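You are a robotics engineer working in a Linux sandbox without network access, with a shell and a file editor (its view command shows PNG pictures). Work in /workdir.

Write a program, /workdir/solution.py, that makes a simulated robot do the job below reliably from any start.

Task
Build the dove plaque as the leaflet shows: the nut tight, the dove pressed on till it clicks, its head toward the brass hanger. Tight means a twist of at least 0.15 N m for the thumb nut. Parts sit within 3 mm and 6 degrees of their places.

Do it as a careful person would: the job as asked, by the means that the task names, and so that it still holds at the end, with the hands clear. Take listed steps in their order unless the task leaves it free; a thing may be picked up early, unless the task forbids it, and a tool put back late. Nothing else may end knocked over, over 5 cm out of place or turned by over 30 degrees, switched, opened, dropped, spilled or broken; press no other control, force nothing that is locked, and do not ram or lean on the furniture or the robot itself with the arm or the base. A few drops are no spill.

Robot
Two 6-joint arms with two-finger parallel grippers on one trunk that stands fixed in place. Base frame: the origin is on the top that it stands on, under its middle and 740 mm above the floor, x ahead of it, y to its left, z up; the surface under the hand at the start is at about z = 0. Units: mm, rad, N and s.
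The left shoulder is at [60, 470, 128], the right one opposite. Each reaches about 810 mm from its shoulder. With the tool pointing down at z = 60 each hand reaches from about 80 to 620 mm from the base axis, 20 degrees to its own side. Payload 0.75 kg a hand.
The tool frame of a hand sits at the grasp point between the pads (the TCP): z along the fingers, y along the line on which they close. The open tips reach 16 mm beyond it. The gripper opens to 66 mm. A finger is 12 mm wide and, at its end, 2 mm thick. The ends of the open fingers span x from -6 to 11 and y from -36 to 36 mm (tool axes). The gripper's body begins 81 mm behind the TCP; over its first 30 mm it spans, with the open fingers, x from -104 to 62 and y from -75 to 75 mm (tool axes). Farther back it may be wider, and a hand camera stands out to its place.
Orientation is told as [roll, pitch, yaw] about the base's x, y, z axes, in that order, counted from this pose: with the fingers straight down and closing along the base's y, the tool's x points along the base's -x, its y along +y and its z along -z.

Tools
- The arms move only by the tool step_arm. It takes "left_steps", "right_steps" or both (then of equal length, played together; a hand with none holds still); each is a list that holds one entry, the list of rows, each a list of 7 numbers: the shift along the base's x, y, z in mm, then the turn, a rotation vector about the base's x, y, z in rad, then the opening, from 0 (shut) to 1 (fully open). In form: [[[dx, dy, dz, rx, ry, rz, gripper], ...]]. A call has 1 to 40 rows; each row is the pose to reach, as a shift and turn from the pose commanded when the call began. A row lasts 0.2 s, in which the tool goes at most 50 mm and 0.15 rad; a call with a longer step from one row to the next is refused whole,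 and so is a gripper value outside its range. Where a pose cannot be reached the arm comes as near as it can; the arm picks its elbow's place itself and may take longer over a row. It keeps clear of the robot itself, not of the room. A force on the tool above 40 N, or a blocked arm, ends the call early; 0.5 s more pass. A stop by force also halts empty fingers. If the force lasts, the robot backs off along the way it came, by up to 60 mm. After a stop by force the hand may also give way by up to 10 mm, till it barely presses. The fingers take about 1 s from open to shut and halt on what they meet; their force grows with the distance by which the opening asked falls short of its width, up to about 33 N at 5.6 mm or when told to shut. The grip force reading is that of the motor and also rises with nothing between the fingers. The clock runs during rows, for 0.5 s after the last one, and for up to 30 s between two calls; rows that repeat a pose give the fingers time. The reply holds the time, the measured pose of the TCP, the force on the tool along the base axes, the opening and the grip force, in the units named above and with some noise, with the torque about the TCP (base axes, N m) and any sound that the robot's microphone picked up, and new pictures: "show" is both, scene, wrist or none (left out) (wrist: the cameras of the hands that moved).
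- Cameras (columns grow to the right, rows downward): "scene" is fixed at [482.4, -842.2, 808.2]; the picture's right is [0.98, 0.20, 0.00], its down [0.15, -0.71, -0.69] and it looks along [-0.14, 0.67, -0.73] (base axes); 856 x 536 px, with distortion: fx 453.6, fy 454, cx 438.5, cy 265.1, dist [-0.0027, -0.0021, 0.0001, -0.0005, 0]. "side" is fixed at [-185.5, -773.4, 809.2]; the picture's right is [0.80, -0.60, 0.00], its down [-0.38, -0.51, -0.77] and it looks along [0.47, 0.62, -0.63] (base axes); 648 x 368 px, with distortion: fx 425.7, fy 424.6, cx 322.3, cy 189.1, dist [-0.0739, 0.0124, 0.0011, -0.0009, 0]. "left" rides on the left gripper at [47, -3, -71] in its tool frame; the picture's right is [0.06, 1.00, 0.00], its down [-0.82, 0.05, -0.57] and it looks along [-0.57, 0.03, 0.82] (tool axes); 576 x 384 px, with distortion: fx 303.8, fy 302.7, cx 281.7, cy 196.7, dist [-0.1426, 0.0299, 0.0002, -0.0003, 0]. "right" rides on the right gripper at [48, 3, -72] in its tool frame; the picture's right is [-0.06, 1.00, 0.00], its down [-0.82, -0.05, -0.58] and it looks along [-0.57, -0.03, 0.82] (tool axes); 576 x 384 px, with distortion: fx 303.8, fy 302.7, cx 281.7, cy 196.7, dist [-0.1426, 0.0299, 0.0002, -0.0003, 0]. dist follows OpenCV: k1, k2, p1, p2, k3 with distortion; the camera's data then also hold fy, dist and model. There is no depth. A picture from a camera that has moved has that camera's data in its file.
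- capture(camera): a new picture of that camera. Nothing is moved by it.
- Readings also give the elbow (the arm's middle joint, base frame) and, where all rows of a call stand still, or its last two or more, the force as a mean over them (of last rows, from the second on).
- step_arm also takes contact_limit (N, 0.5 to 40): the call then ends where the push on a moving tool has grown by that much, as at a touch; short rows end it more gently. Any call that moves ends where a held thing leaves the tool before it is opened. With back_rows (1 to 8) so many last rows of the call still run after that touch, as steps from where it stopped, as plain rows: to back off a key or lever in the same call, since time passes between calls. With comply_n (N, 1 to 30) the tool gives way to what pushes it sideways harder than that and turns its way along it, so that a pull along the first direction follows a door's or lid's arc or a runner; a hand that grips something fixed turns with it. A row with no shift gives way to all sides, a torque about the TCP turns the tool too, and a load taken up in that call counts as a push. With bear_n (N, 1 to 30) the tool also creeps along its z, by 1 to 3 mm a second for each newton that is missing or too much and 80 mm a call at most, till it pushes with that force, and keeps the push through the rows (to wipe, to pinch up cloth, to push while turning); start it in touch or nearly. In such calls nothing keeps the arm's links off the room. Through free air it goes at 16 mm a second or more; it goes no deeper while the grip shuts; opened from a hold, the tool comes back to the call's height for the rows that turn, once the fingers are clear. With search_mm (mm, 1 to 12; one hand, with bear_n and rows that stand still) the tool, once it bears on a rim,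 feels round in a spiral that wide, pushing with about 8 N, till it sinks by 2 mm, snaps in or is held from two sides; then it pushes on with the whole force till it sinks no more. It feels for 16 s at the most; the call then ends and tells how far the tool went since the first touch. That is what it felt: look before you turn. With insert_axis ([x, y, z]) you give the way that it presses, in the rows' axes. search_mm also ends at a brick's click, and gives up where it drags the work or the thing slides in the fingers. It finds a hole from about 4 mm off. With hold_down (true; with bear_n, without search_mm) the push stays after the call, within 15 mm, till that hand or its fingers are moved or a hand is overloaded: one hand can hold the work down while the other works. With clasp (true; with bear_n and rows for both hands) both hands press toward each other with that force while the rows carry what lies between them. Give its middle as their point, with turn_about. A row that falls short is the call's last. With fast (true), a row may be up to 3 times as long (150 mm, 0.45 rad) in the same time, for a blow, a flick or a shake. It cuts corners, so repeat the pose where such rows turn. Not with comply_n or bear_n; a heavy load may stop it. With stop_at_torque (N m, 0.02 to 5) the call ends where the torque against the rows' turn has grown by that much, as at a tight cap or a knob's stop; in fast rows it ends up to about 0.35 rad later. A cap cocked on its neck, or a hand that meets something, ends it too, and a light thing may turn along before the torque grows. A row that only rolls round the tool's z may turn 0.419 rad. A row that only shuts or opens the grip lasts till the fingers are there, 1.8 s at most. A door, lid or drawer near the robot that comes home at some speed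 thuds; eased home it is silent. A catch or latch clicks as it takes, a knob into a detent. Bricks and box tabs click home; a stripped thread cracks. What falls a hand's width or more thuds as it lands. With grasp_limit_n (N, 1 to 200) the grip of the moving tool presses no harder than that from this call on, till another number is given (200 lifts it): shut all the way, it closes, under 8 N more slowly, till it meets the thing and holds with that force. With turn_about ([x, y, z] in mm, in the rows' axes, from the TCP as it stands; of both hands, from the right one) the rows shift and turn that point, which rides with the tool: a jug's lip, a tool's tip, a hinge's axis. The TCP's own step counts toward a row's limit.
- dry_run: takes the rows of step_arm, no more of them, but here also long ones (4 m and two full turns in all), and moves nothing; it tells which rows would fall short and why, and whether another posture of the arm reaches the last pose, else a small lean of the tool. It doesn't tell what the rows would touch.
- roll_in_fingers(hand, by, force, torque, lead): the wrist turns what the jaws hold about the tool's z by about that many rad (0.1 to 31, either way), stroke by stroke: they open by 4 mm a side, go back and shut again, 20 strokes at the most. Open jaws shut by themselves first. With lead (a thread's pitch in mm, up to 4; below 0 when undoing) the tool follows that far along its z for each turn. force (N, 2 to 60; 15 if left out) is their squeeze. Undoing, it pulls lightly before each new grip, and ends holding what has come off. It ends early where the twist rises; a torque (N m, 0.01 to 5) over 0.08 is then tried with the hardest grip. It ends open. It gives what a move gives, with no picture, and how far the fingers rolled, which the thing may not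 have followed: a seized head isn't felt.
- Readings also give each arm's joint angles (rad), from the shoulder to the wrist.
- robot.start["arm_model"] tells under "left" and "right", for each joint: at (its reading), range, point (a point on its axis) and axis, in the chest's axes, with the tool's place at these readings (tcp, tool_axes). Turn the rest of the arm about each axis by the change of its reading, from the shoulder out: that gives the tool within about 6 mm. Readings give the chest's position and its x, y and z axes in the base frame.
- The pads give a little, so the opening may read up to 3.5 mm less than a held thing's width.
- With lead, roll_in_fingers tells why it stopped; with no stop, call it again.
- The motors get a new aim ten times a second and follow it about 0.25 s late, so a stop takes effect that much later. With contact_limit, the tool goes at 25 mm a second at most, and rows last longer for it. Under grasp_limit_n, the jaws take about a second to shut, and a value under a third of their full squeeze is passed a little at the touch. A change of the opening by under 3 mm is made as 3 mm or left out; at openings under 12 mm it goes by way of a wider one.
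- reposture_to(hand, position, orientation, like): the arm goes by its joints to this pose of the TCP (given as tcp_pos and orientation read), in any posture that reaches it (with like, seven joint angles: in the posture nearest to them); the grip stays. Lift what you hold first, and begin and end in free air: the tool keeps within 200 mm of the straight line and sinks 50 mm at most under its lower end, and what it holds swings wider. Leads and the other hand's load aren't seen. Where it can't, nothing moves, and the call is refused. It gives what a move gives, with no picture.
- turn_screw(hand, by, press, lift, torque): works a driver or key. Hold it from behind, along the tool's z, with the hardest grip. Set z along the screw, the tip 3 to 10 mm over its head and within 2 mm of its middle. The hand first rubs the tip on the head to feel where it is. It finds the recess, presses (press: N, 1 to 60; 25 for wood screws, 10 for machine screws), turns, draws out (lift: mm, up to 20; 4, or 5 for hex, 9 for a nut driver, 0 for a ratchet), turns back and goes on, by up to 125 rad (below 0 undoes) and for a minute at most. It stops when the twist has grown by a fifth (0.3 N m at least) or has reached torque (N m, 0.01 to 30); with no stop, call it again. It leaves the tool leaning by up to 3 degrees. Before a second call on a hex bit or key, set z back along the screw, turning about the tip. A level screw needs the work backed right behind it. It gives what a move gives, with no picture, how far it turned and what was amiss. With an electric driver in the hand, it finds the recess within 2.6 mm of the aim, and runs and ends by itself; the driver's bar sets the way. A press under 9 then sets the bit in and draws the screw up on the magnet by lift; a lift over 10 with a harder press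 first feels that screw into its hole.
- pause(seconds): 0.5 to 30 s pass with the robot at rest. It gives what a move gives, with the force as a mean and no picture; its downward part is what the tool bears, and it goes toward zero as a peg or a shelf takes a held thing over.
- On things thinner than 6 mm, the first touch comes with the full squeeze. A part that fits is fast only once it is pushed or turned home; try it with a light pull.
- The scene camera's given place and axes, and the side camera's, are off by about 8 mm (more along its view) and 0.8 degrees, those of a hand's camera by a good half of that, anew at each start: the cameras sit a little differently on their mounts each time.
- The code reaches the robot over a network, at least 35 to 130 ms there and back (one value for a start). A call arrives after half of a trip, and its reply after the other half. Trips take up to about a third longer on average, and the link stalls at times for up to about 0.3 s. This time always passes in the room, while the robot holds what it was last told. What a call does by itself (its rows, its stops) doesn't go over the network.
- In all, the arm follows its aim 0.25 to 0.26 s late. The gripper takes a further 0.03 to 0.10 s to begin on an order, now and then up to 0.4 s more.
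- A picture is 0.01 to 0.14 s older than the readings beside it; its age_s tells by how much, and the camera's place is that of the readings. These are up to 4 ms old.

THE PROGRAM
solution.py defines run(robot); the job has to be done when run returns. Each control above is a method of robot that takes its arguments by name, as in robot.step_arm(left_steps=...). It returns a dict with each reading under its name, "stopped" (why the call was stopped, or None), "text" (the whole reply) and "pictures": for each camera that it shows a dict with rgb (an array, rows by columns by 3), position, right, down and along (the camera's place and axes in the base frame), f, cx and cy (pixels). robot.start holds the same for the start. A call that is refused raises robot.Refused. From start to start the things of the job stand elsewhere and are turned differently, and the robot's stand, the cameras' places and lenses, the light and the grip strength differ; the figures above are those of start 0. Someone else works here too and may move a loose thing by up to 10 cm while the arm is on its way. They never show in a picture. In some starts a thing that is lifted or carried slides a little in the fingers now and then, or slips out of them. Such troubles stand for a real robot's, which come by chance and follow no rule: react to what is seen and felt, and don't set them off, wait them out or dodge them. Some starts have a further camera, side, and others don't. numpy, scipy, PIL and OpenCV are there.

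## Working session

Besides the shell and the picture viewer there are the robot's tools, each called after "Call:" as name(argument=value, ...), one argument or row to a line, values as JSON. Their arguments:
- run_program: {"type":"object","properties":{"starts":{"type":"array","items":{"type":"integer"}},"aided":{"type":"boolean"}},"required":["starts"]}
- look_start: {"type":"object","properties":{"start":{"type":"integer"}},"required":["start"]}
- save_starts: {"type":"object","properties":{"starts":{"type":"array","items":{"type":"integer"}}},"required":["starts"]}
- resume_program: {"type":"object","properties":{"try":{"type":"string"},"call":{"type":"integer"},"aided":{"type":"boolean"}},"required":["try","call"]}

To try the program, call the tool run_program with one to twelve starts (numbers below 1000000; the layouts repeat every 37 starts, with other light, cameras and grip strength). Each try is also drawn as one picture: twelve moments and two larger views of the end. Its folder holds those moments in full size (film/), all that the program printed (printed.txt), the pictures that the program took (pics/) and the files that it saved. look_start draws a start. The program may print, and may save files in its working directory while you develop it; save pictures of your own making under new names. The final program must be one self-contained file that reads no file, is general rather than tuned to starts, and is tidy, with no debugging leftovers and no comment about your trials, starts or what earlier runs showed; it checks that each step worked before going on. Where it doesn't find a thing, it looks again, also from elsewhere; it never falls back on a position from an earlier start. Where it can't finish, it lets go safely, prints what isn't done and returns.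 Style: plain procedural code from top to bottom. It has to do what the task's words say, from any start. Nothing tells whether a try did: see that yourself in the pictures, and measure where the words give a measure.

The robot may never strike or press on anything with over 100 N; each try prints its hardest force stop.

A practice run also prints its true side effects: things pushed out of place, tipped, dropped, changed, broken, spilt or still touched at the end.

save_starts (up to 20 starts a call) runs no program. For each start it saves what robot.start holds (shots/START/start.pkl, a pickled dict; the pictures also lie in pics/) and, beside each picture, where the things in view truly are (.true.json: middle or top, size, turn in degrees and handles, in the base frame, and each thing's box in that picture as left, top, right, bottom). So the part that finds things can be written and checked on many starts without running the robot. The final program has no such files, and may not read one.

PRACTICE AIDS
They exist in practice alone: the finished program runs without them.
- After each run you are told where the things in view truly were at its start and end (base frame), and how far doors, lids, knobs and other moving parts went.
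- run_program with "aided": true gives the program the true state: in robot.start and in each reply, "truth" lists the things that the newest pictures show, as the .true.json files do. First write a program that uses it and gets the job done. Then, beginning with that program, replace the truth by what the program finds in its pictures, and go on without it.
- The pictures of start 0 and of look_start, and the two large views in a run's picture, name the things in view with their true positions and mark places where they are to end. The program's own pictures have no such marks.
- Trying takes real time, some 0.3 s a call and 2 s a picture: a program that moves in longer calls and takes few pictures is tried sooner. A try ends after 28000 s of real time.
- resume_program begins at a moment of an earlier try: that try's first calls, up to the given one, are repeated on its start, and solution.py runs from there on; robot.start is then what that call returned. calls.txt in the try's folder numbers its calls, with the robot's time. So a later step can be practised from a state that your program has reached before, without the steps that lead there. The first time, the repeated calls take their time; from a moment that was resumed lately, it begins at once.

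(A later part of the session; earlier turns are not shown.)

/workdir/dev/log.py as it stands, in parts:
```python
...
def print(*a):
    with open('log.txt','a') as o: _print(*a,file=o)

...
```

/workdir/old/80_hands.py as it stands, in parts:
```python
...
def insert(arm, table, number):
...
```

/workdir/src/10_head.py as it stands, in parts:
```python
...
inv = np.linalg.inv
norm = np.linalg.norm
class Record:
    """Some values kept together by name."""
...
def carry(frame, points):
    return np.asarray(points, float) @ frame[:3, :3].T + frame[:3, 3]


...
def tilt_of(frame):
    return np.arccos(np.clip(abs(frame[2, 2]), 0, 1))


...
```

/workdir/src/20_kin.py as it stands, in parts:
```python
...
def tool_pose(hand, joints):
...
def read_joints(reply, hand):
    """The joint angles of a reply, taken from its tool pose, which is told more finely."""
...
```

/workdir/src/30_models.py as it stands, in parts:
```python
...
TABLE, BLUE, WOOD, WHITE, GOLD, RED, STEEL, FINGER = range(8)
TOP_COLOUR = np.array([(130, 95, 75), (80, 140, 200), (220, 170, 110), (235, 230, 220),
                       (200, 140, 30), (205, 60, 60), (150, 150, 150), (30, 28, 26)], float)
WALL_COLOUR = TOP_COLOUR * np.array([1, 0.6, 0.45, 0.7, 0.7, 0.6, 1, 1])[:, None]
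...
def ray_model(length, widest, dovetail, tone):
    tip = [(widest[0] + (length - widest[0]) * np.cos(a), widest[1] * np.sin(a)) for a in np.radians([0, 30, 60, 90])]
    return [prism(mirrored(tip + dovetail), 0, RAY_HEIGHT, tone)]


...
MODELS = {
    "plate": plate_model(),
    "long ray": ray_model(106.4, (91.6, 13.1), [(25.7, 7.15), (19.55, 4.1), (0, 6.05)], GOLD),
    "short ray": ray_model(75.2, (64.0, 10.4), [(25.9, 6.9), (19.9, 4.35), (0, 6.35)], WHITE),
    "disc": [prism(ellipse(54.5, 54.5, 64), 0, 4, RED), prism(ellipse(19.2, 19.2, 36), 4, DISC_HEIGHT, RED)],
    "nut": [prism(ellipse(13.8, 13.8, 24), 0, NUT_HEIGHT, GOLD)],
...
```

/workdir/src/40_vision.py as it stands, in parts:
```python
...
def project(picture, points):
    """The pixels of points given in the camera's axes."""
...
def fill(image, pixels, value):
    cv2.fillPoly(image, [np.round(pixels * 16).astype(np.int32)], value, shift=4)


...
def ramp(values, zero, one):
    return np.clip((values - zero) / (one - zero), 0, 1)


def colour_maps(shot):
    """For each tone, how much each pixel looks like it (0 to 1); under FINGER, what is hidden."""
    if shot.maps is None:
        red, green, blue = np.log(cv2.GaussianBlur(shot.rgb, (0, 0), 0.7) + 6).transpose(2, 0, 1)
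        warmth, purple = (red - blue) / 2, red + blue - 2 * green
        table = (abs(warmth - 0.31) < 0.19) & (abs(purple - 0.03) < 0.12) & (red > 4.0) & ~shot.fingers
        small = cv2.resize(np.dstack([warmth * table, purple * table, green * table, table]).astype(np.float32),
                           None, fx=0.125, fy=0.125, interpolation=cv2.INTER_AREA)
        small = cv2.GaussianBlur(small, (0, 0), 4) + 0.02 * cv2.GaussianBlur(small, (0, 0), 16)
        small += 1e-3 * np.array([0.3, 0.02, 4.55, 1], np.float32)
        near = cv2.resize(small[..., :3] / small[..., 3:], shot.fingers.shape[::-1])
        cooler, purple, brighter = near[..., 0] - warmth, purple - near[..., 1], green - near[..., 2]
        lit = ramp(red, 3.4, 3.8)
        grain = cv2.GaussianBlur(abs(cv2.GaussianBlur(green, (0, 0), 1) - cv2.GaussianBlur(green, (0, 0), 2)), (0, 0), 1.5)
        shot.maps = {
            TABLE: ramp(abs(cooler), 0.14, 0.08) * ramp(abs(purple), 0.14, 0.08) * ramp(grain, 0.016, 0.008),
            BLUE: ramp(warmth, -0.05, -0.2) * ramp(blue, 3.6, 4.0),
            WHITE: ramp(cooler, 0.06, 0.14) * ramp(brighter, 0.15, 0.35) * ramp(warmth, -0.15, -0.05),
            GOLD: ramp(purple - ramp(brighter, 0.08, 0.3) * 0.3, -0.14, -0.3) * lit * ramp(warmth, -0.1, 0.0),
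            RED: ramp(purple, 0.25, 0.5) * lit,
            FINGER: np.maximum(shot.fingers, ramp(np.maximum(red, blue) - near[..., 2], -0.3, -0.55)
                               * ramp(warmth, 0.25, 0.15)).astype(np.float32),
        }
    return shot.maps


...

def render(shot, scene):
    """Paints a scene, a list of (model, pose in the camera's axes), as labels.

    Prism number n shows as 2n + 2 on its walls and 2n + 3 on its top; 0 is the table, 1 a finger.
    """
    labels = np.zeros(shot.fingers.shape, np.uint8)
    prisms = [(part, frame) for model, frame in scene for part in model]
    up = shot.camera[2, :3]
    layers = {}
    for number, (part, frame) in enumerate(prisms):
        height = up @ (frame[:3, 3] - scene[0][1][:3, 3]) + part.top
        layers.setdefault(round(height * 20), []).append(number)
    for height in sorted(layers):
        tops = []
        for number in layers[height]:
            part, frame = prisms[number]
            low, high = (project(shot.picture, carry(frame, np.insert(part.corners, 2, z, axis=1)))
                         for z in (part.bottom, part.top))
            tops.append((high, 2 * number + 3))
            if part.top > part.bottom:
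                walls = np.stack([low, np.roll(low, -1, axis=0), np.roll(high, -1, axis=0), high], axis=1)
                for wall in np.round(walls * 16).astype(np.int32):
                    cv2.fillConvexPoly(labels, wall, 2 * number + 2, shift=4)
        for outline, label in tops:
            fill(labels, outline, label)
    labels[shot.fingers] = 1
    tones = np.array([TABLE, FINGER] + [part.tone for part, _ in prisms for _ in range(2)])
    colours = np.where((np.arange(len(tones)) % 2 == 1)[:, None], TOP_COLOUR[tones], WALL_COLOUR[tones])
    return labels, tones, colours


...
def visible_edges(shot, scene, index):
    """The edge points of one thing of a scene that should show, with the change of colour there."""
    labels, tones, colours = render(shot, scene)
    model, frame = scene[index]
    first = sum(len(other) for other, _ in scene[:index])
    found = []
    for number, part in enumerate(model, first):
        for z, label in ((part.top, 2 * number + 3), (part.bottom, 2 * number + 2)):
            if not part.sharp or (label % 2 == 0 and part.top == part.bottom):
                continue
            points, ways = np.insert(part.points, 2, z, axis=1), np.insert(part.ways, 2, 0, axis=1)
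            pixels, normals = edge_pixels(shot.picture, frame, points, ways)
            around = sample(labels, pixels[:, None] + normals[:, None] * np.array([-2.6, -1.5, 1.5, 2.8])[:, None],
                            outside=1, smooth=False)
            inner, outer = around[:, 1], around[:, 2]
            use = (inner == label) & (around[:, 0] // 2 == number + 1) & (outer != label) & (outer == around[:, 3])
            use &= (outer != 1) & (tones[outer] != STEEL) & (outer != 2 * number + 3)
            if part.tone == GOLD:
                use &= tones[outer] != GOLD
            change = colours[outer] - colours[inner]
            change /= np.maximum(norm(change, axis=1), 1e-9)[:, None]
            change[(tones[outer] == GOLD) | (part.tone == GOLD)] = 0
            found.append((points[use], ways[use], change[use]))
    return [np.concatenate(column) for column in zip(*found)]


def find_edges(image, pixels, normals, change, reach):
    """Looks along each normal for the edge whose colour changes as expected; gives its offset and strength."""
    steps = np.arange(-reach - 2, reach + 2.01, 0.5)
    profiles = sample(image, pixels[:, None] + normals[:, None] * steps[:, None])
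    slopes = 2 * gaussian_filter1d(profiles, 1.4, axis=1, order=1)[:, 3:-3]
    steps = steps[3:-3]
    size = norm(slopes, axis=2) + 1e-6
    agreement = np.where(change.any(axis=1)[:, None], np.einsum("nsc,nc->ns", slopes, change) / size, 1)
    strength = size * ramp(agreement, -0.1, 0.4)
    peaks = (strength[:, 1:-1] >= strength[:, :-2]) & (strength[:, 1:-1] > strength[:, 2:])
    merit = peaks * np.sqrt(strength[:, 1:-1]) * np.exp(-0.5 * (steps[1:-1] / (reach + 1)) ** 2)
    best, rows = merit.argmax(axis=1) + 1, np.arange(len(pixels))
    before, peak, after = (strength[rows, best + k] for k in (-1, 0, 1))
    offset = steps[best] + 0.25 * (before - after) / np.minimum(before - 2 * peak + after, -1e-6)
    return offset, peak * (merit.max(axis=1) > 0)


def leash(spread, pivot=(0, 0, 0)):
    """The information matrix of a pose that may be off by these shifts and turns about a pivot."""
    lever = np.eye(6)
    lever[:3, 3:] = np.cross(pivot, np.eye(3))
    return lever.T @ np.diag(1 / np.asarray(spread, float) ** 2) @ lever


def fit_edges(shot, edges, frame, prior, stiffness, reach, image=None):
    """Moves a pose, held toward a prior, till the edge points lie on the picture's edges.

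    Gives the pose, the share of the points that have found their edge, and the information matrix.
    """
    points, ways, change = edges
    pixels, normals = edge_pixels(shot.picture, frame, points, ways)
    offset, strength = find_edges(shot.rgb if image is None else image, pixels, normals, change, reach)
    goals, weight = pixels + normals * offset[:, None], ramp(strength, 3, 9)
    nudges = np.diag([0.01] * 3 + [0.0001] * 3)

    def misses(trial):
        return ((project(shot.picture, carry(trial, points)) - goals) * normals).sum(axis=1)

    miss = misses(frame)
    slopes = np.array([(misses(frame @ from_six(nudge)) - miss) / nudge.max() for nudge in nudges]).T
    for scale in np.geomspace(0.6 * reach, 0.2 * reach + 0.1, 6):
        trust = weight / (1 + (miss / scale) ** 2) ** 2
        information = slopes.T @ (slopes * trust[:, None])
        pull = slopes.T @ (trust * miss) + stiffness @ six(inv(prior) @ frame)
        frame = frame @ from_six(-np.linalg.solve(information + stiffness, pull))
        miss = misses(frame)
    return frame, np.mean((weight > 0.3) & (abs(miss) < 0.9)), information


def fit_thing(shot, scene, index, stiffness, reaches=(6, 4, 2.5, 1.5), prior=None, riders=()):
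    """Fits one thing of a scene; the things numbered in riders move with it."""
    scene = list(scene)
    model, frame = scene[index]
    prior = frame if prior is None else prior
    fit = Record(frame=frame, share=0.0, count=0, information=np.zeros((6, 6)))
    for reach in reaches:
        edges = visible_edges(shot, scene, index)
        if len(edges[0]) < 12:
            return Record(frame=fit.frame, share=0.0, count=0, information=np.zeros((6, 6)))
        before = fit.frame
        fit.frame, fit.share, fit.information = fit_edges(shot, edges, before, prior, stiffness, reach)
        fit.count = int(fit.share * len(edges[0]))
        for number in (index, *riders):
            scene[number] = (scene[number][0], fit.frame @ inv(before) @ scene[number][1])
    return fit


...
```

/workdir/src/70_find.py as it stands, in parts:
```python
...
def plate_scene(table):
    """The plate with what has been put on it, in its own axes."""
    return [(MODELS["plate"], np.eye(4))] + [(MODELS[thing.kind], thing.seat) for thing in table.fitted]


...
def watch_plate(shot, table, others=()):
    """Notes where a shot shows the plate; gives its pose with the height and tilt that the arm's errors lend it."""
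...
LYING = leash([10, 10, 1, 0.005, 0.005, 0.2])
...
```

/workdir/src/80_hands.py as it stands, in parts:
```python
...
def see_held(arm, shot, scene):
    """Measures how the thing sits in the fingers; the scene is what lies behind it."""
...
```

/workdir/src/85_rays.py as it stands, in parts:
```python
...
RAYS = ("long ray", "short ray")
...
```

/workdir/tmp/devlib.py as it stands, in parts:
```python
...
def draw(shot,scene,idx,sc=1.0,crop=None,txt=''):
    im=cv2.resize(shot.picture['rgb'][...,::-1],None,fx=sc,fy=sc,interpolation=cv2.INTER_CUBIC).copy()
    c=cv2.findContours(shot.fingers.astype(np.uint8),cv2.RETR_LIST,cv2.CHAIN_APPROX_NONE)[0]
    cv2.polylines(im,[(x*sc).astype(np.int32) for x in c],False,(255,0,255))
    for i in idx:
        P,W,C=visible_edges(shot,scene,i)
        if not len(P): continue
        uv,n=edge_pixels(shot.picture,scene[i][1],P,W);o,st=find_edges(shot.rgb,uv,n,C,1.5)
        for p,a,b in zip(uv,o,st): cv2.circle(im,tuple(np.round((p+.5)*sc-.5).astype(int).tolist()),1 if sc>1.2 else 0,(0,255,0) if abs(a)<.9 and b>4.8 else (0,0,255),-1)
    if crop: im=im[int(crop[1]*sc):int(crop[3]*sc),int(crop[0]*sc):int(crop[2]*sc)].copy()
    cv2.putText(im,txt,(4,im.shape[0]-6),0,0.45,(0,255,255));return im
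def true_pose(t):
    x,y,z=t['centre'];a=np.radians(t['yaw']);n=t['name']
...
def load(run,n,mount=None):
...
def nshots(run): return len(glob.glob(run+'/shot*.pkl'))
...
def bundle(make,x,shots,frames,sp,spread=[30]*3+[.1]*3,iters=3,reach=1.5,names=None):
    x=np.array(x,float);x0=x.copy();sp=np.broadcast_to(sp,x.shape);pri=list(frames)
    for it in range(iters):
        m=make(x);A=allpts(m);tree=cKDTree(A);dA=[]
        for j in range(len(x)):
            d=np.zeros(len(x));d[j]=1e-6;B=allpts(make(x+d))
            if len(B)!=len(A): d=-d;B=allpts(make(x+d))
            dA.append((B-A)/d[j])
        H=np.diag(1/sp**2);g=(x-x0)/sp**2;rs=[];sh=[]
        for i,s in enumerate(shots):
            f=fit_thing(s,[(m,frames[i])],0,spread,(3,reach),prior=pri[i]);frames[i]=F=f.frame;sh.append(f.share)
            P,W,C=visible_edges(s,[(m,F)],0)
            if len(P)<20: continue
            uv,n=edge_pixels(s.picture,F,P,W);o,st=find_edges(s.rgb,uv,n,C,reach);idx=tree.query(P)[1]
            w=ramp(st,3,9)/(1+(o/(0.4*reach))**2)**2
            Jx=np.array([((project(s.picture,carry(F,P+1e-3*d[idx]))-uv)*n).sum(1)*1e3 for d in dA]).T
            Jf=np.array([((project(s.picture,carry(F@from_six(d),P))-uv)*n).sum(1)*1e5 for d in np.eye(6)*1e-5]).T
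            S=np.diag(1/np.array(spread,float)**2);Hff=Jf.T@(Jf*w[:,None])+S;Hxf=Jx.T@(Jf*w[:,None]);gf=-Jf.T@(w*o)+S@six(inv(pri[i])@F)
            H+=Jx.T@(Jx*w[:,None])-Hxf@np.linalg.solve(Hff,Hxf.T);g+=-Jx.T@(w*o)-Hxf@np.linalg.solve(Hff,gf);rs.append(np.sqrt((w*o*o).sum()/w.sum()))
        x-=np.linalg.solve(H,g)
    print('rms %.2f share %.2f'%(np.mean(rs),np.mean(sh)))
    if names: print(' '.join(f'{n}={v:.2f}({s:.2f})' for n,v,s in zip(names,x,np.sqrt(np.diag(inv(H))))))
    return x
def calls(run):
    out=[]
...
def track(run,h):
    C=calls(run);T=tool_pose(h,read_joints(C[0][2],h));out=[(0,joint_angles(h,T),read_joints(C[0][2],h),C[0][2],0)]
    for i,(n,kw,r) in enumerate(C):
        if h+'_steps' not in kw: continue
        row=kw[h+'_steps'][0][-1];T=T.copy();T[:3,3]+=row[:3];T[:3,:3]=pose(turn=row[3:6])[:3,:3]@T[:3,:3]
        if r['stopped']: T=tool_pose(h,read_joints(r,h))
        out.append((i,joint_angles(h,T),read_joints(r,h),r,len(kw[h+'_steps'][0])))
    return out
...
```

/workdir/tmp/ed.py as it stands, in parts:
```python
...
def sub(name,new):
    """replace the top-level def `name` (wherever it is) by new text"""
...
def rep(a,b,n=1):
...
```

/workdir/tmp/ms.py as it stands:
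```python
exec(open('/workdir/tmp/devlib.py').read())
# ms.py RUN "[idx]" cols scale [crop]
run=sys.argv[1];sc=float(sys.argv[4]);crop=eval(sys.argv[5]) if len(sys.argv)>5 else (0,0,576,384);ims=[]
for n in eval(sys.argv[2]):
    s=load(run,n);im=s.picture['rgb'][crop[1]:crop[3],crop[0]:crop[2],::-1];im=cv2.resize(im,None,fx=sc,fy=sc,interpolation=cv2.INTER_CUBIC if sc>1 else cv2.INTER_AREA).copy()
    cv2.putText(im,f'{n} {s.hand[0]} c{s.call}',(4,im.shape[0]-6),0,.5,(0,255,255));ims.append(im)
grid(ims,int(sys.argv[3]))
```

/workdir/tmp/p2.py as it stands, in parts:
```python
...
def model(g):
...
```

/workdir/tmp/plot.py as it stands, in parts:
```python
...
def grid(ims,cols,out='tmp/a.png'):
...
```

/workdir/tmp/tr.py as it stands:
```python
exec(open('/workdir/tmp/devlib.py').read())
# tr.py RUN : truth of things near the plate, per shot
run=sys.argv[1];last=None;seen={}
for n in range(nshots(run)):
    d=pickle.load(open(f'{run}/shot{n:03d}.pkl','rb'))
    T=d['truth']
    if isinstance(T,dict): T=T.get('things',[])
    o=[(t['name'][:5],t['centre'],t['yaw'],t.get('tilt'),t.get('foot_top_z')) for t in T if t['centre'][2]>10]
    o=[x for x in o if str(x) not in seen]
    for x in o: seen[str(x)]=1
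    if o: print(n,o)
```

```bash
cd /workdir && cat > tmp/cl.py <<'E'
exec(open('/workdir/tmp/devlib.py').read())
# cl.py RUN a b : calls
C=calls(sys.argv[1])
for i in range(int(sys.argv[2]),min(len(C),int(sys.argv[3])+1)):
    n,kw,r=C[i];h=kw.get('hand') or kw.get('camera') or [k[:-6] for k in kw if k.endswith('_steps')][0]
    if h+'_tcp_pos' not in r: print(i,n,h);continue
    f=lambda v,d=0:' '.join(f'{x:.{d}f}' for x in v)
    print(i,n[:4],h[0],len(kw.get(h+'_steps',[[]])[0]),'t%.0f'%r['clock'],'p',f(r[h+'_tcp_pos'],1),'| q',f(read_joints(r,h),2),'| F',f(r[h+'_contact_force']),'| M',f(r[h+'_moment'],2),'| g',r[h+'_finger_gap'],(r['stopped'] or '')[:60])
E
grep -B8 -A3 STOPPED runs/016_start0/log.txt | cut -c1-130| sed 's/  */ /g'; python3 tmp/cl.py runs/016_start0 580 585; grep -B6 -A1 STOPPED runs/016_start1/log.txt | cut -c1-130| sed 's/  */ /g'; python3 tmp/cl.py runs/016_start1 630 633;  grep -B14 -A3 "not where it was" runs/016_start1/log.txt | cut -c1-130| sed 's/  */ /g'; python3 tmp/cl.py runs/016_start1 378 386
```

```text
 plate 127 share 0.86 n 166 [-1.49 -0.22 -0.03 1.26 0.79 -3.44]
 held 127 1 share 0.91 n 62 [ 0.1 0. -0.04 0.99 -11.96 0.06] 14.8
 home [-0.75 -0.29 1.42 -5.66 16.37 -3.33]
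 plate 128 share 0.84 n 242 [-0.12 -0.21 0.17 1.44 1.99 -0.33]
 CHECK 128 share 0.96 tipped 0.57 [-0.38 -0.21 0.07 -0.02 -1.59 -1.77] TRUE short z 15.0 tilt 0 r 70.8
CK 576 11 t 983.8
take short ray right [ 151.38 -370.2 0.1 -0. -0. -0.07] tilt 0.00 call 580
 see short ray 129 share 0.96 n 90 [ 1.11 0.03 0.37 0.07 -0.38 -0.16]
 [call 584 step_arm STOPPED: stopped in row 5 (right hand): the force on the tool passed its limit at 43 N (the readings are from
MISHAP the right arm was stopped: stopped in row 5 (right hand): the force on the tool passed its limit at 43 N (the readings are 
CK 584 11 t 992.3
take short ray right [ 152.5 -370.24 0.47 -0. -0. -0.07] tilt 0.00 call 586
580 dry_run right
581 step r 19 t989 p 190.6 -369.7 98.1 | q 0.65 -0.59 2.54 0.01 1.17 0.35 | F 9 5 0 | M 0.32 -0.23 -0.02 | g 65.9 
582 capture right
583 step r 4 t990 p 199.9 -362.2 39.0 | q 0.65 -0.47 2.71 0.00 0.79 0.37 | F 0 -1 8 | M -0.16 0.31 -0.03 | g 31.8 
584 step r 5 t992 p 196.4 -366.1 27.9 | q 0.65 -0.41 2.71 0.00 0.79 0.35 | F -1 -1 6 | M -0.03 -0.20 -0.10 | g 31.8 stopped in row 5 (right hand): the force on the tool passed 
585 dry_run right
 down [0.35 0.89 0.34]
 gap 14.8 [0.05 0.89 0.14]
 slot 2 reach 560
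 plate 160 share 0.83 n 112 [ 0.26 0.31 -0.83 -2.24 -1.97 1.64]
 held 160 2 share 0.89 n 66 [ 1.11 0.03 1.01 0.36 173.26 -3.08] 14.8
 miss [ -2.75 -0.43 0.04 2.54 190.15 -6.3 ] height 4.0
 [call 633 step_arm STOPPED: stopped in row 4 (right hand): the force on the tool passed its limit at 57 N (the readings are from
MISHAP the right arm was stopped: stopped in row 4 (right hand): the force on the tool passed its limit at 57 N (the readings are 
630 step r 39 t1052 p 218.8 71.9 46.2 | q 1.28 0.85 0.85 0.02 1.44 -0.00 | F 2 4 5 | M -0.35 0.01 0.03 | g 14.8 
631 step r 11 t1055 p 218.8 67.8 28.5 | q 1.28 0.85 0.90 0.01 1.38 0.00 | F -2 -6 -2 | M 0.20 -0.11 0.00 | g 14.8 
632 capture right
633 step r 13 t1057 p 219.1 66.8 25.8 | q 1.28 0.75 1.09 0.02 1.18 -0.00 | F -6 -18 -0 | M 0.21 -0.13 0.00 | g 14.6 stopped in row 4 (right hand): the force on the tool passed 
 held 82 1 share 0.85 n 71 [-0.12 0.03 0. 3.52 4.58 2.44] 16.2
 pushed [-3.45 1.11 3.57 9.85 1.77 4.41]
 sunk [-3.7 0.95 1.56 11.56 5.81 2.38]
 plate 83 share 0.97 n 317 [-0.02 0.43 0.39 -1.85 0.19 3.02]
 held 83 1 share 0.79 n 71 [ 3.43 -0.14 -0.4 -6.53 21.5 11.29] 16.2
 home [-0.59 -0.12 1.52 6.58 26.12 10.81]
 plate 84 share 0.95 n 418 [-0.2 -0.09 -0.38 -1.39 0.18 -1.67]
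 CHECK 84 share 0.96 tipped 0.71 [-0.91 -0.02 0.09 -0.06 -1.82 8.55] TRUE long z 15.0 tilt 2 r 88.0
CK 374 5 t 619.8
take long ray left [450. 220.97 -0.06 0. -0. -2.63] tilt 0.00 call 374
 see long ray 85 share 0.96 n 130 [-0.45 -0.18 -0.28 -0.09 -0.29 2.79]
 down [ 0.43 -0.82 -0.39]
 gap 16.2 [ 0.43 -0.81 -0.59]
 slot 11 reach 586
MISHAP the back plate is not where it was call 386
CK 386 5 t 652.7
 aside long ray [391.63 128.54 0. 0. 0. -0.8 ]
 plate 99 share 0.94 n 805 [ 14.22 5.17 1.34 -3.35 3.44 370.21]
378 step l 11 t632 p 422.0 201.2 32.0 | q -0.65 0.43 1.64 0.03 1.03 1.97 | F 2 -2 -2 | M -0.15 -0.09 0.04 | g 31.9 
379 step l 11 t635 p 420.7 202.4 30.6 | q -0.65 0.43 1.64 0.04 1.03 1.96 | F 2 -2 -2 | M 0.01 0.15 0.07 | g 31.9 
380 step l 11 t638 p 422.8 202.0 34.3 | q -0.65 0.43 1.63 0.03 1.05 1.97 | F 8 -5 0 | M 0.18 0.17 -0.07 | g 31.9 
381 step l 5 t639 p 419.8 204.3 15.9 | q -0.65 0.47 1.63 0.03 1.04 1.97 | F -3 3 2 | M -0.14 -0.08 0.01 | g 31.9 
382 step l 1 t640 p 419.8 204.3 15.7 | q -0.65 0.47 1.63 0.03 1.04 1.97 | F -2 2 4 | M 0.04 0.12 0.02 | g 16.2 
383 step l 40 t649 p 313.7 -56.9 45.8 | q -1.14 0.98 0.60 0.05 1.55 -0.44 | F 14 -30 0 | M 0.30 0.07 -0.05 | g 16.2 
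384 step l 1 t650 p 313.8 -57.0 45.7 | q -1.14 0.97 0.61 0.05 1.55 -0.44 | F 15 -30 0 | M 0.31 0.11 -0.02 | g 16.2 
385 step l 11 t653 p 318.2 -62.8 57.4 | q -1.13 0.98 0.56 0.04 1.55 -0.44 | F 6 -14 4 | M 0.26 0.26 0.00 | g 16.2 
386 capture left
```

```bash
cd /workdir && python3 tmp/ms.py runs/016_start1 "[84,85,86,89]" 2 1.0; python3 tmp/tr.py runs/016_start1 | grep -E "^(84|85|86|87|88|89|9.) " | cut -c1-420; python3 - <<'E'
exec(open('/workdir/tmp/devlib.py').read())
T=track('runs/016_start1','left');C=calls('runs/016_start1')
t=[x for x in T if x[0]==382][0];B=tool_pose('left',t[1])
print(np.round(B[:3,3]+np.array(C[383][1]['left_steps'][0])[:,:3]).astype(int).tolist())
E
```

```text
84 [('long ', [343.0, 20.0, 15.0], 20.0, 2, [7.0, 24.0])]
86 [('back ', [311.0, -167.0, 31.0], -139.0, 0, [0.0, 61.0]), ('long ', [232.0, -209.0, 15.0], -137.0, 0, [9.0, 21.0]), ('long ', [364.0, -94.0, 15.0], 39.0, 0, [9.0, 21.0]), ('long ', [214.0, -121.0, 15.0], 159.0, 0, [9.0, 21.0]), ('long ', [330.0, -72.0, 51.0], -38.0, 5, [40.0, 61.0]), ('long ', [272.0, -58.0, 15.0], 109.0, 10, [0.0, 30.0])]Traceback (most recent call last):
  File "<stdin>", line 2, in <module>
  File "<string>", line 71, in track
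  File "<string>", line 140, in read_joints
KeyError: 'left_orientation'
```

View /workdir/tmp/a.png

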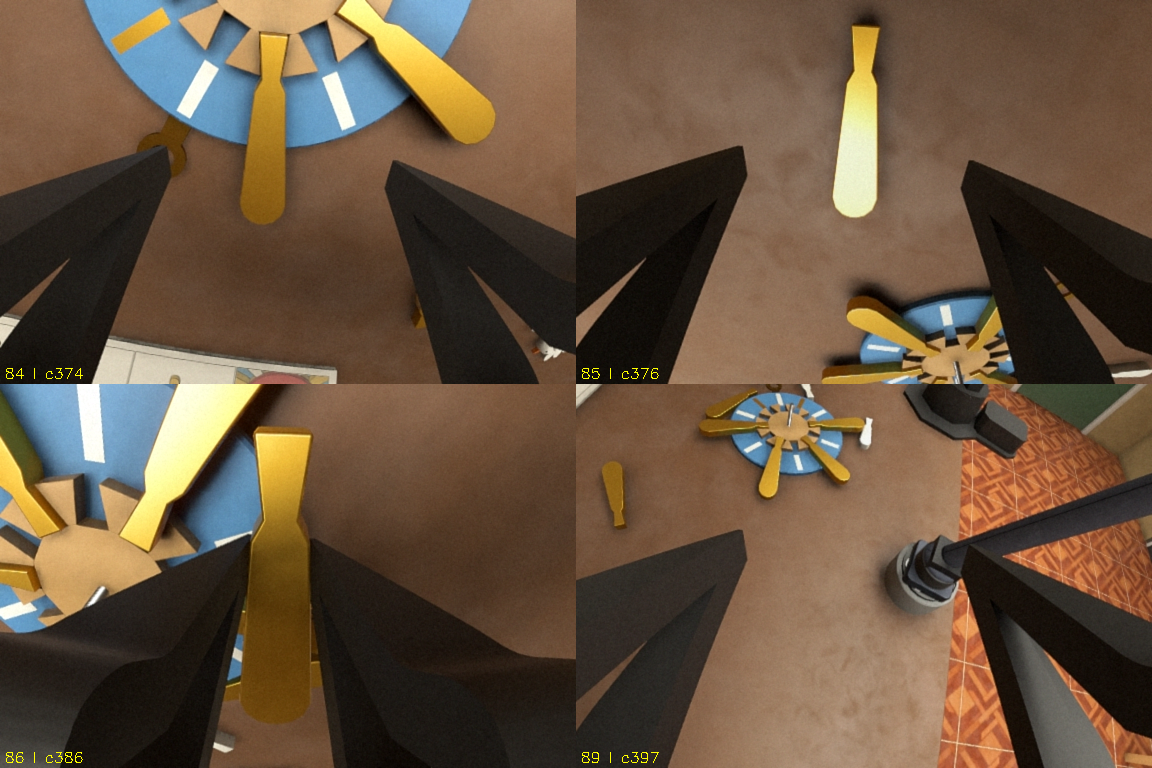

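```bash
cd /workdir && sed -i "s/if h+'_steps' not in kw: continue/if h+'_steps' not in kw or n!='step_arm': continue/" tmp/devlib.py; python3 - <<'E'
exec(open('/workdir/tmp/devlib.py').read())
T=track('runs/016_start1','left');C=calls('runs/016_start1')
t=[x for x in T if x[0]==382][0];B=tool_pose('left',t[1])
print(np.round(B[:3,3]+np.array(C[383][1]['left_steps'][0])[:,:3]).astype(int).tolist())
print(C[383][2]['text'])
E
ls runs/016_start1/film | head -20; sed -n 380,386p runs/016_start1/calls.txt | cut -c1-200; cat runs/016_start1/printed.txt
```

```text
[[424, 201, 27], [423, 201, 49], [422, 202, 71], [422, 202, 94], [421, 203, 116], [395, 223, 112], [368, 243, 108], [342, 263, 108], [315, 283, 105], [289, 303, 105], [263, 322, 102], [262, 322, 96], [256, 316, 91], [250, 310, 85], [244, 304, 80], [237, 299, 75], [230, 294, 70], [223, 290, 65], [215, 285, 60], [208, 281, 54], [200, 278, 49], [193, 275, 45], [185, 272, 40], [177, 270, 35], [169, 268, 30], [161, 266, 25], [179, 228, 29], [196, 192, 27], [207, 167, 29], [219, 143, 29], [229, 121, 28], [242, 94, 29], [253, 71, 29], [263, 49, 29], [279, 16, 31], [290, -8, 31], [296, -22, 29], [298, -25, 51], [306, -44, 58], [315, -62, 68]]
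clock: 649.2
left_tcp_pos: [313.7, -56.9, 45.8]
left_orientation: [0.035, -0.033, -0.697]
left_contact_force: [14.3, -29.6, 0.1]
left_moment: [0.3, 0.07, -0.05]
left_finger_gap: 16.2
left_gripper_force: 33.0
left_joint angles: [1.138, 0.977, 0.0, 0.597, -0.045, 1.553, 0.442]
left_elbow: [178.1, 214.0, 246.1]
right_tcp_pos: [232.7, -347.9, 171.5]
right_orientation: [0.014, -0.005, 0.557]
right_contact_force: [6.1, 4.9, 1.4]
right_moment: [0.05, -0.24, -0.01]
right_finger_gap: 65.5
right_gripper_force: 0.0
right_joint angles: [0.602, -0.478, 0.0, 2.218, 0.014, 1.396, 0.042]
right_elbow: [-10.0, -517.9, 422.1]
left joints allow a turn about the tool's z of: [3.491, -2.618]
chest position: [-0.0, 0.1, 127.9]
chest axes: [[1.0, 0.0, 0.0], [0.0, 1.0, 0.0], [0.0, 0.0, 1.0]]
00_0s.png
01_41s.png
02_90s.png
03_148s.png
04_211s.png
05_292s.png
06_409s.png
07_564s.png
08_780s.png
09_917s.png
10_1071s.png
11_1232s.png
380 637.7 s step_arm
381 639.3 s step_arm
382 640.4 s step_arm
383 649.2 s step_arm
384 650.0 s step_arm
385 652.7 s step_arm
386 652.8 s capture
```

```bash
cd /workdir && cat > tmp/k2.py <<'E'
exec(open('/workdir/tmp/devlib.py').read())
_p=print
def print(*a): pass
def state(s):
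    table=Record(plate=s.plate,fitted=[Record(kind=k,seat=x) for k,x in s.fitted]);arm=Record(held=Record(kind=s.held),hold=s.hold,mount=s.mount,gap=s.gap)
    return table,arm
def both(s):
    table,arm=state(s)
    plate=watch_plate(s,table,[(MODELS[s.held],inv(s.mount)@s.hold)]);scene=[(m,inv(s.camera)@plate@x) for m,x in plate_scene(table)];see_held(arm,s,scene)
    return plate,arm,scene+[(MODELS[s.held],inv(s.mount)@arm.hold)]
if sys.argv[1]=='show':
    ims=[]
    for n in eval(sys.argv[3]):
        s=load(sys.argv[2],n);plate,arm,scene=both(s);ims.append(draw(s,scene,[0,len(scene)-1],3,(190,0,390,200),str(n)))
    grid(ims,3);sys.exit()
for run in sys.argv[1:]:
    R={}
    for n in range(30,nshots(run)):
        s=load(run,n)
        if s.held not in RAYS: continue
        P=[t for t in s.truth if t['name']=='back plate']
        if not P: continue
        try: plate,arm,scene=both(s)
        except Mishap: continue
        F=s.camera@scene[-1][1];c=carry(F,(53.2 if s.held=='long ray' else 37.6,0,6));t=min(s.truth,key=lambda t:norm(np.array(t['centre'])-c))
        rel=carry(inv(plate),c);R.setdefault((s.hand,s.held),[]).append([norm(rel[:2])-norm(np.array(t['centre'][:2])-true_pose(P[0])[:2,3]),rel[2]-t['centre'][2],np.degrees(tilt_of(inv(plate)@F))-min(t['tilt'],180-t['tilt'])])
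    for k,v in R.items(): _p(run,k,len(v),np.mean(v,0),np.std(v,0))
E
python3 tmp/k2.py runs/016_*; python3 tmp/k2.py show runs/016_start7 "[38,40,45,47,51,52]"
```

```text
runs/016_start0 ('left', 'long ray') 40 [0.88 0.06 0.09] [1.94 1.39 0.83]
runs/016_start0 ('right', 'long ray') 9 [0.26 0.12 0.5 ] [1.7  0.3  0.57]
runs/016_start0 ('right', 'short ray') 23 [-0.    0.23  0.04] [0.48 0.32 0.57]
runs/016_start1 ('right', 'long ray') 9 [ 0.96 -0.75 -0.02] [0.75 0.71 1.21]
runs/016_start1 ('left', 'long ray') 31 [ 0.19 -0.19  0.21] [1.83 0.98 0.85]
runs/016_start1 ('right', 'short ray') 21 [ 0.22  0.16 -0.16] [0.5  0.45 0.53]
runs/016_start7 ('left', 'long ray') 38 [ 1.25 -0.06  0.63] [1.73 0.93 1.03]
runs/016_start7 ('left', 'short ray') 5 [0.01 0.8  0.59] [0.29 0.46 0.98]
runs/016_start7 ('right', 'short ray') 19 [ 0.5  -0.01 -0.08] [0.55 0.45 0.52]
```

View /workdir/tmp/a.png

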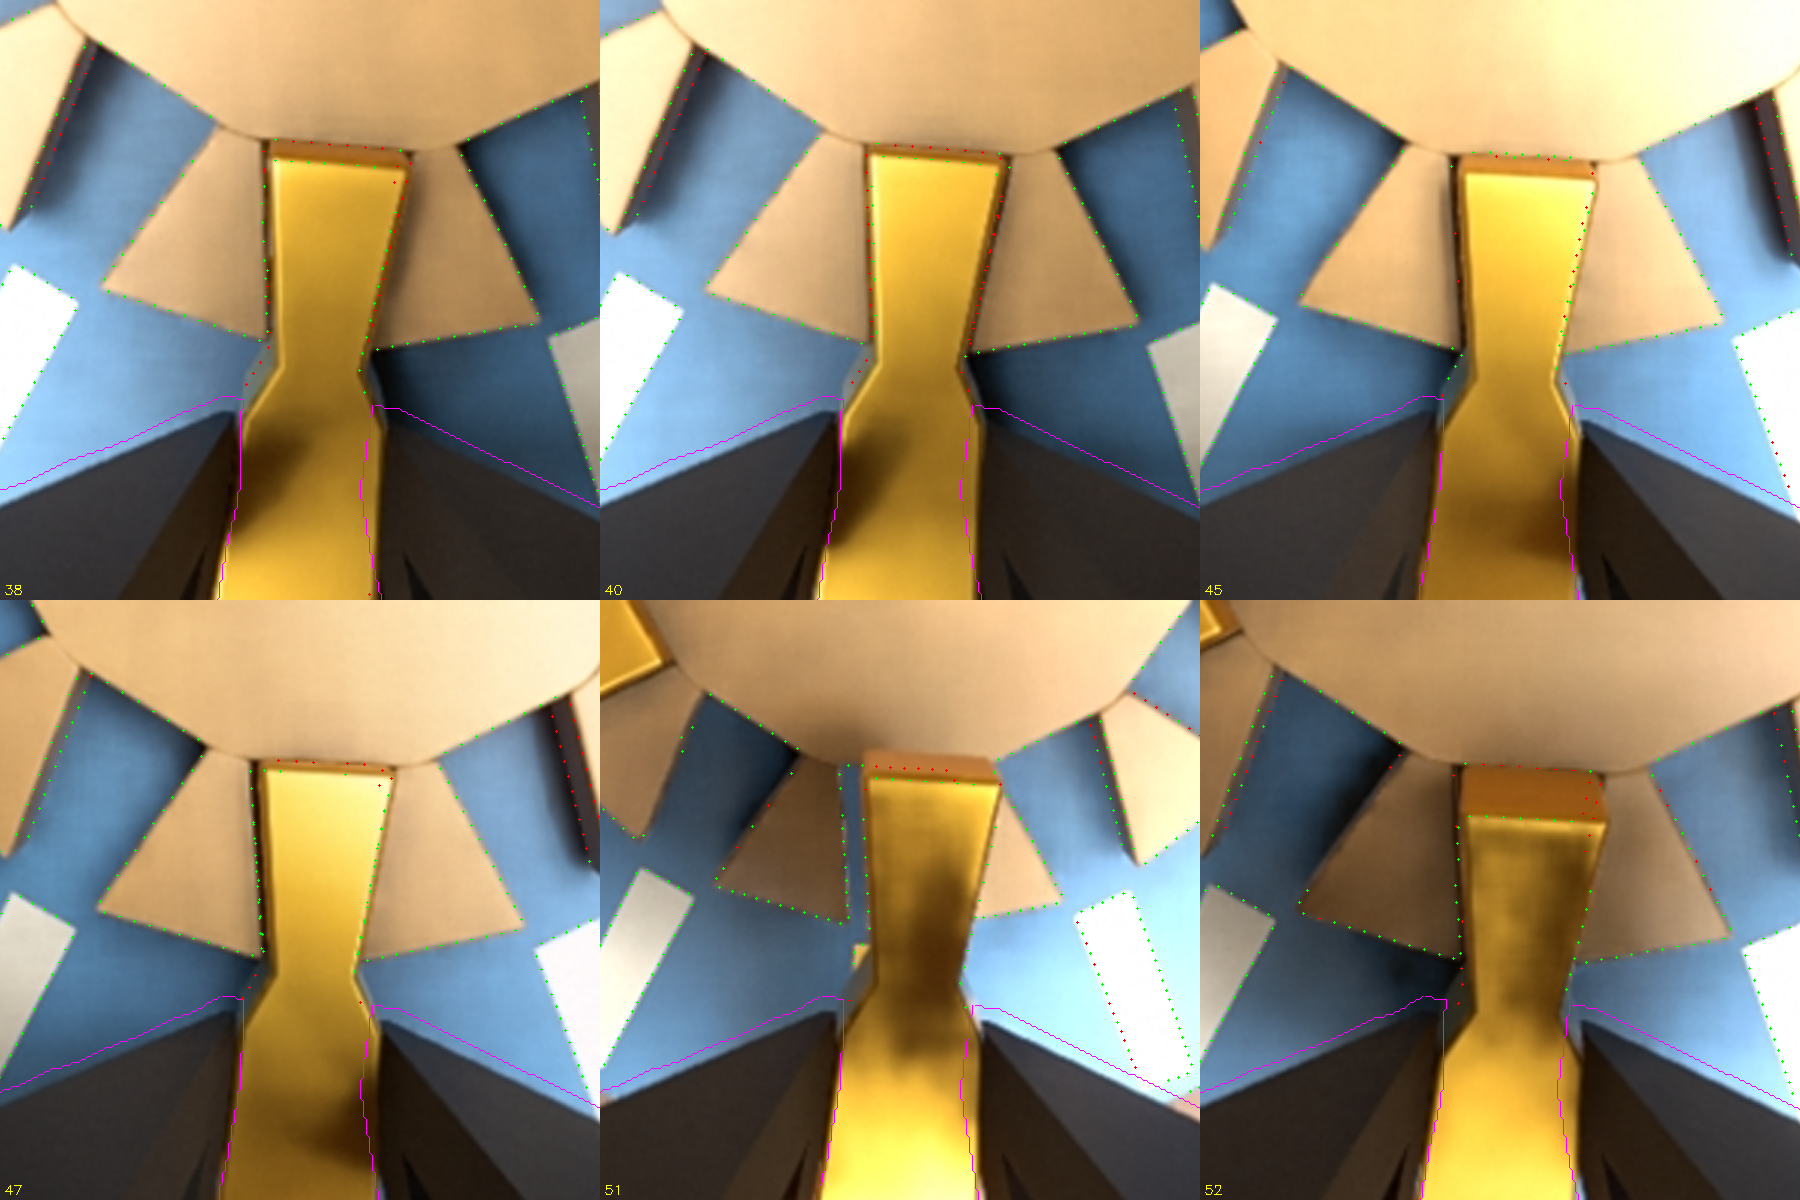

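```bash
cd /workdir && python3 - <<'E'
exec(open('/workdir/tmp/ed.py').read())
sub('render','''
def render(shot, scene):
    """Paints a scene, a list of (model, pose in the camera's axes), as labels, layer by layer from below.

    Prism number n shows as 2n + 2 on its walls and 2n + 3 on its top; 0 is the table, 1 a finger.
    """
    labels = np.zeros(shot.fingers.shape, np.uint8)
    prisms = [(part, frame) for model, frame in scene for part in model]
    floors = carry(inv(scene[0][1]), [frame[:3, 3] for _, frame in prisms])[:, 2]
    tops = np.round(floors + [part.top for part, _ in prisms], 2)
    levels = np.unique(tops)
    for below, level in zip([-np.inf, *levels], levels):
        faces = []
        for number, (part, frame) in enumerate(prisms):
            if floors[number] + part.bottom < level + 0.01 and tops[number] >= level:
                heights = np.clip(np.array([below, level]) - floors[number], part.bottom, part.top)
                low, high = (project(shot.picture, carry(frame, np.insert(part.corners, 2, z, axis=1))) for z in heights)
                if np.ptp(heights) > 0.02:
                    walls = np.stack([low, np.roll(low, -1, axis=0), np.roll(high, -1, axis=0), high], axis=1)
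                    for wall in np.round(walls * 16).astype(np.int32):
                        cv2.fillConvexPoly(labels, wall, 2 * number + 2, shift=4)
                if tops[number] == level:
                    faces.append((high, 2 * number + 3))
        for outline, label in faces:
            fill(labels, outline, label)
    labels[shot.fingers] = 1
    tones = np.array([TABLE, FINGER] + [part.tone for part, _ in prisms for _ in range(2)])
    colours = np.where((np.arange(len(tones)) % 2 == 1)[:, None], TOP_COLOUR[tones], WALL_COLOUR[tones])
    return labels, tones, colours
''')
rep('''def colour_maps(shot):''','''def yellowness(shot):
    """The picture as a measure that is high on metal like gold, whatever it mirrors and also where it glints."""
    red, green, blue = shot.rgb.transpose(2, 0, 1)
    return np.dstack([40 * np.log((red + green + 30) / (blue + 15)) + 50 * ramp(np.minimum(red, green), 215, 255)] * 3)


def colour_maps(shot):''')
rep('''            change[(tones[outer] == GOLD) | (part.tone == GOLD)] = 0
''','''            change[(tones[outer] == GOLD) | (part.tone == GOLD)] = -3 ** -0.5 if model[0].tone == GOLD else 0
''')
rep("stiffness, reach, image=None):","stiffness, reach, image):")
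rep("find_edges(shot.rgb if image is None else image,","find_edges(image,")
rep('''    fit = Record(frame=frame, share=0.0, count=0, information=np.zeros((6, 6)))
''','''    image = yellowness(shot) if model[0].tone == GOLD else shot.rgb
    fit = Record(frame=frame)
''')
rep("before, prior, stiffness, reach)","before, prior, stiffness, reach, image)")
s=open('tmp/devlib.py').read()
s=s.replace("o,st=find_edges(shot.rgb,uv,n,C,1.5)","o,st=find_edges(yellowness(shot) if scene[i][0][0].tone==GOLD else shot.rgb,uv,n,C,1.5)").replace("o,st=find_edges(s.rgb,uv,n,C,reach)","o,st=find_edges(yellowness(s) if m[0].tone==GOLD else s.rgb,uv,n,C,reach)").replace("0,spread,(3,reach)","0,leash(spread),(3,reach)")
open('tmp/devlib.py','w').write(s)
E
python3 tmp/k2.py runs/016_*; python3 - <<'E'
exec(open('/workdir/tmp/devlib.py').read())
ims=[]
for r,n in (('016_start7',51),('016_start7',45),('016_start1',85),('016_start1',86),('016_start0',50),('016_start0',46)):
    s=load('runs/'+r,n);y=yellowness(s)
    ims.append(np.hstack([s.picture['rgb'][:,190:390,::-1],np.clip(y*1.8,0,255).astype(np.uint8)[:,190:390]]))
grid(ims,3)
E
```

```text
runs/016_start0 ('left', 'long ray') 40 [0.46 0.5  0.  ] [1.13 1.25 0.97]
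runs/016_start0 ('right', 'long ray') 9 [0.62 0.37 0.26] [1.13 0.54 0.42]
runs/016_start0 ('right', 'short ray') 23 [-0.04  0.29  0.05] [0.47 0.3  0.55]
runs/016_start1 ('right', 'long ray') 9 [-2.15 -0.07  0.99] [1.47 1.3  2.65]
runs/016_start1 ('left', 'long ray') 31 [-0.31  0.59  0.48] [1.38 0.77 1.01]
runs/016_start1 ('right', 'short ray') 21 [ 0.2   0.2  -0.19] [0.44 0.46 0.47]
runs/016_start7 ('left', 'long ray') 38 [ 1.39 -0.27  0.84] [1.28 0.75 1.19]
runs/016_start7 ('left', 'short ray') 5 [-0.    0.81  0.56] [0.28 0.45 1.  ]
runs/016_start7 ('right', 'short ray') 19 [ 0.58 -0.09 -0.08] [0.58 0.47 0.49]
```

View /workdir/tmp/a.png

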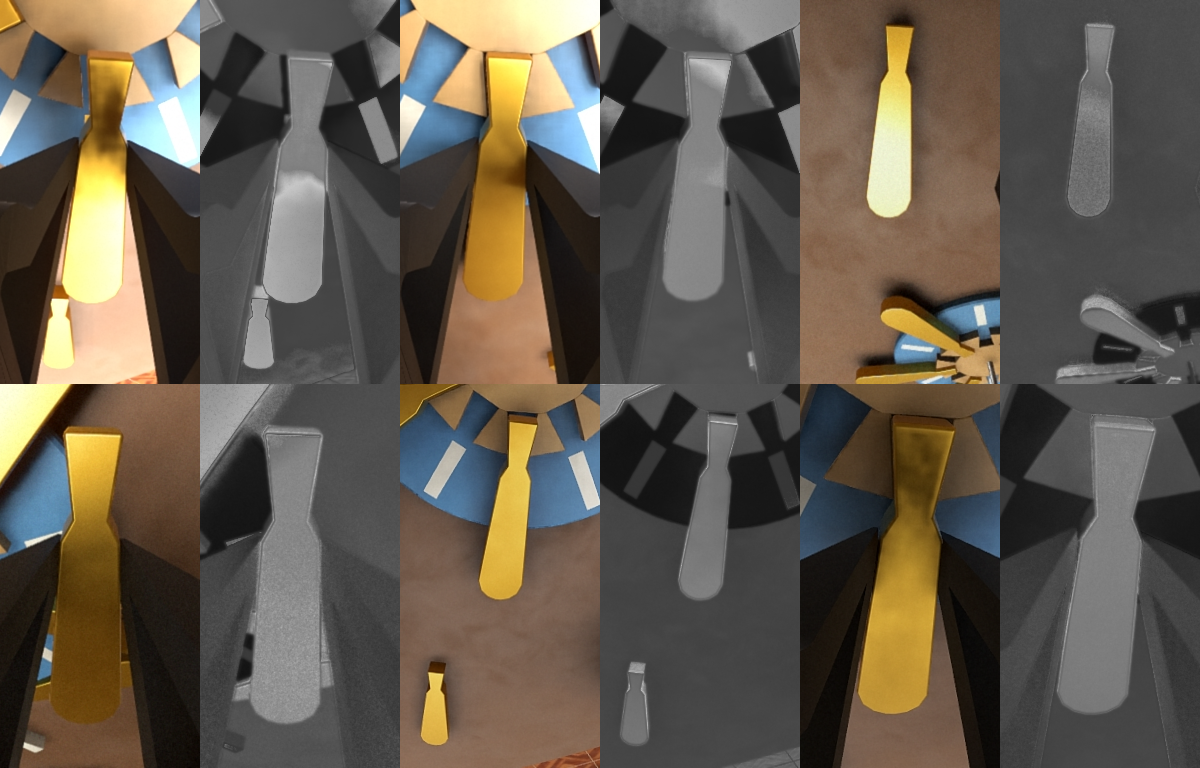

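```bash
cd /workdir && cat > tmp/k3.py <<'E'
exec(open('/workdir/tmp/devlib.py').read())
import re
for kind,tone,x0 in (('long ray',GOLD,[106.4,91.6,13.1,25.7,7.15,19.55,4.1,6.05]),('short ray',WHITE,[75.2,64,10.4,25.9,6.9,19.9,4.35,6.35])):
  for run in sorted(glob.glob('runs/016_*')):
    S=[];F=[]
    for n in re.findall(r'see %s (\d+)'%kind,open(run+'/log.txt').read()):
        s=load(run,int(n));c=carry(s.camera@inv(s.mount),(-15,0,90));t=min(s.truth,key=lambda t:norm(np.array(t['centre'])-c))
        if t['centre'][2]>7: continue
        f=fit_thing(s,[(MODELS[kind],inv(s.camera)@true_pose(t))],0,LYING,(14,10,6,3,1.5))
        if f.share>.6: S.append(s);F.append(f.frame)
    mk=lambda x:ray_model(x[0],x[1:3],[x[3:5],x[5:7],(0,x[7])],tone)
    bundle(mk,x0,S,F,[.5,1,1,1,1,1,1,1],spread=[10,10,.3,.002,.002,.1],names='L xw w xs ws xn wn we'.split())
E
python3 tmp/k3.py
```

```text
rms 0.21 share 0.85
L=106.11(0.30) xw=91.41(0.53) w=13.18(0.08) xs=25.87(0.76) ws=7.23(0.11) xn=19.90(0.72) wn=4.19(0.15) we=6.07(0.14)
rms 0.23 share 0.84
L=106.29(0.24) xw=91.34(0.41) w=13.24(0.06) xs=25.86(0.54) ws=7.32(0.07) xn=19.69(0.51) wn=4.23(0.09) we=5.95(0.10)
rms 0.25 share 0.74
L=106.68(0.20) xw=91.40(0.41) w=13.09(0.07) xs=25.46(0.52) ws=7.08(0.09) xn=19.55(0.46) wn=3.98(0.12) we=5.81(0.13)
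rms 0.12 share 0.94
L=75.10(0.20) xw=63.66(0.33) w=10.48(0.05) xs=25.83(0.52) ws=6.97(0.08) xn=19.99(0.42) wn=4.44(0.07) we=6.39(0.08)
rms 0.13 share 0.96
L=75.09(0.21) xw=63.70(0.35) w=10.51(0.05) xs=25.86(0.55) ws=7.03(0.09) xn=19.90(0.53) wn=4.55(0.08) we=6.47(0.08)
rms 0.16 share 0.94
L=75.17(0.16) xw=63.78(0.32) w=10.52(0.06) xs=25.90(0.59) ws=7.03(0.10) xn=19.99(0.46) wn=4.51(0.09) we=6.40(0.08)
```

```bash
cd /workdir && python3 - <<'E'
s=open('tmp/k2.py').read()
s=s.replace("R.setdefault((s.hand,s.held),[])","R.setdefault((s.hand,s.held,rel[2]>23),[])").replace("    for k,v in R.items()","        if rel[2]>23 and abs(R[s.hand,s.held,True][-1][0])>1.4: _p(n,np.array(R[s.hand,s.held,True][-1]))\n    for k,v in R.items()").replace("if s.held not in RAYS","if s.held!='long ray'").replace("3,(190,0,390,200),str(n)))\n    grid(ims,3)","2.5,(235,20,345,360),str(n)))\n    grid(ims,6)")
open('tmp/k2.py','w').write(s)
E
python3 tmp/k2.py runs/016_*
```

```text
74 [1.82 0.33 0.62]
runs/016_start0 ('left', 'long ray', np.True_) 11 [ 0.02  1.27 -0.34] [0.87 0.59 0.76]
runs/016_start0 ('left', 'long ray', np.False_) 29 [0.63 0.2  0.14] [1.17 1.31 1.01]
runs/016_start0 ('right', 'long ray', np.True_) 2 [-0.38  0.74  0.34] [0.21 0.24 0.15]
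runs/016_start0 ('right', 'long ray', np.False_) 7 [0.9  0.27 0.23] [1.12 0.55 0.47]
34 [-3.68  0.39  2.39]
48 [-2.33  1.85  0.76]
runs/016_start1 ('right', 'long ray', np.True_) 3 [-1.76  0.69  0.94] [1.36 0.22 1.05]
runs/016_start1 ('right', 'long ray', np.False_) 6 [-2.34 -0.45  1.02] [1.48 1.44 3.16]
runs/016_start1 ('left', 'long ray', np.True_) 10 [-0.36  0.6   0.38] [0.78 0.8  0.71]
runs/016_start1 ('left', 'long ray', np.False_) 21 [-0.29  0.58  0.53] [1.59 0.76 1.12]
50 [ 2.56 -1.04  0.03]
51 [ 2.35 -1.48  0.25]
53 [ 2.39 -1.34 -0.61]
runs/016_start7 ('left', 'long ray', np.True_) 10 [ 0.57 -0.16 -0.07] [1.28 0.83 0.45]
runs/016_start7 ('left', 'long ray', np.False_) 28 [ 1.68 -0.31  1.16] [1.14 0.71 1.2 ]
```

```bash
cd /workdir && python3 tmp/k2.py show runs/016_start1 "[34,48,55]"; cp tmp/a.png tmp/b.png; python3 tmp/k2.py show runs/016_start7 "[50,53,43]"; python3 -c "
import cv2,numpy as np
a=cv2.imread('tmp/a.png');b=cv2.imread('tmp/b.png');cv2.imwrite('tmp/a.png',np.hstack([b[:,:825],a[:,:825]]))"
```

```text
(no output)
```

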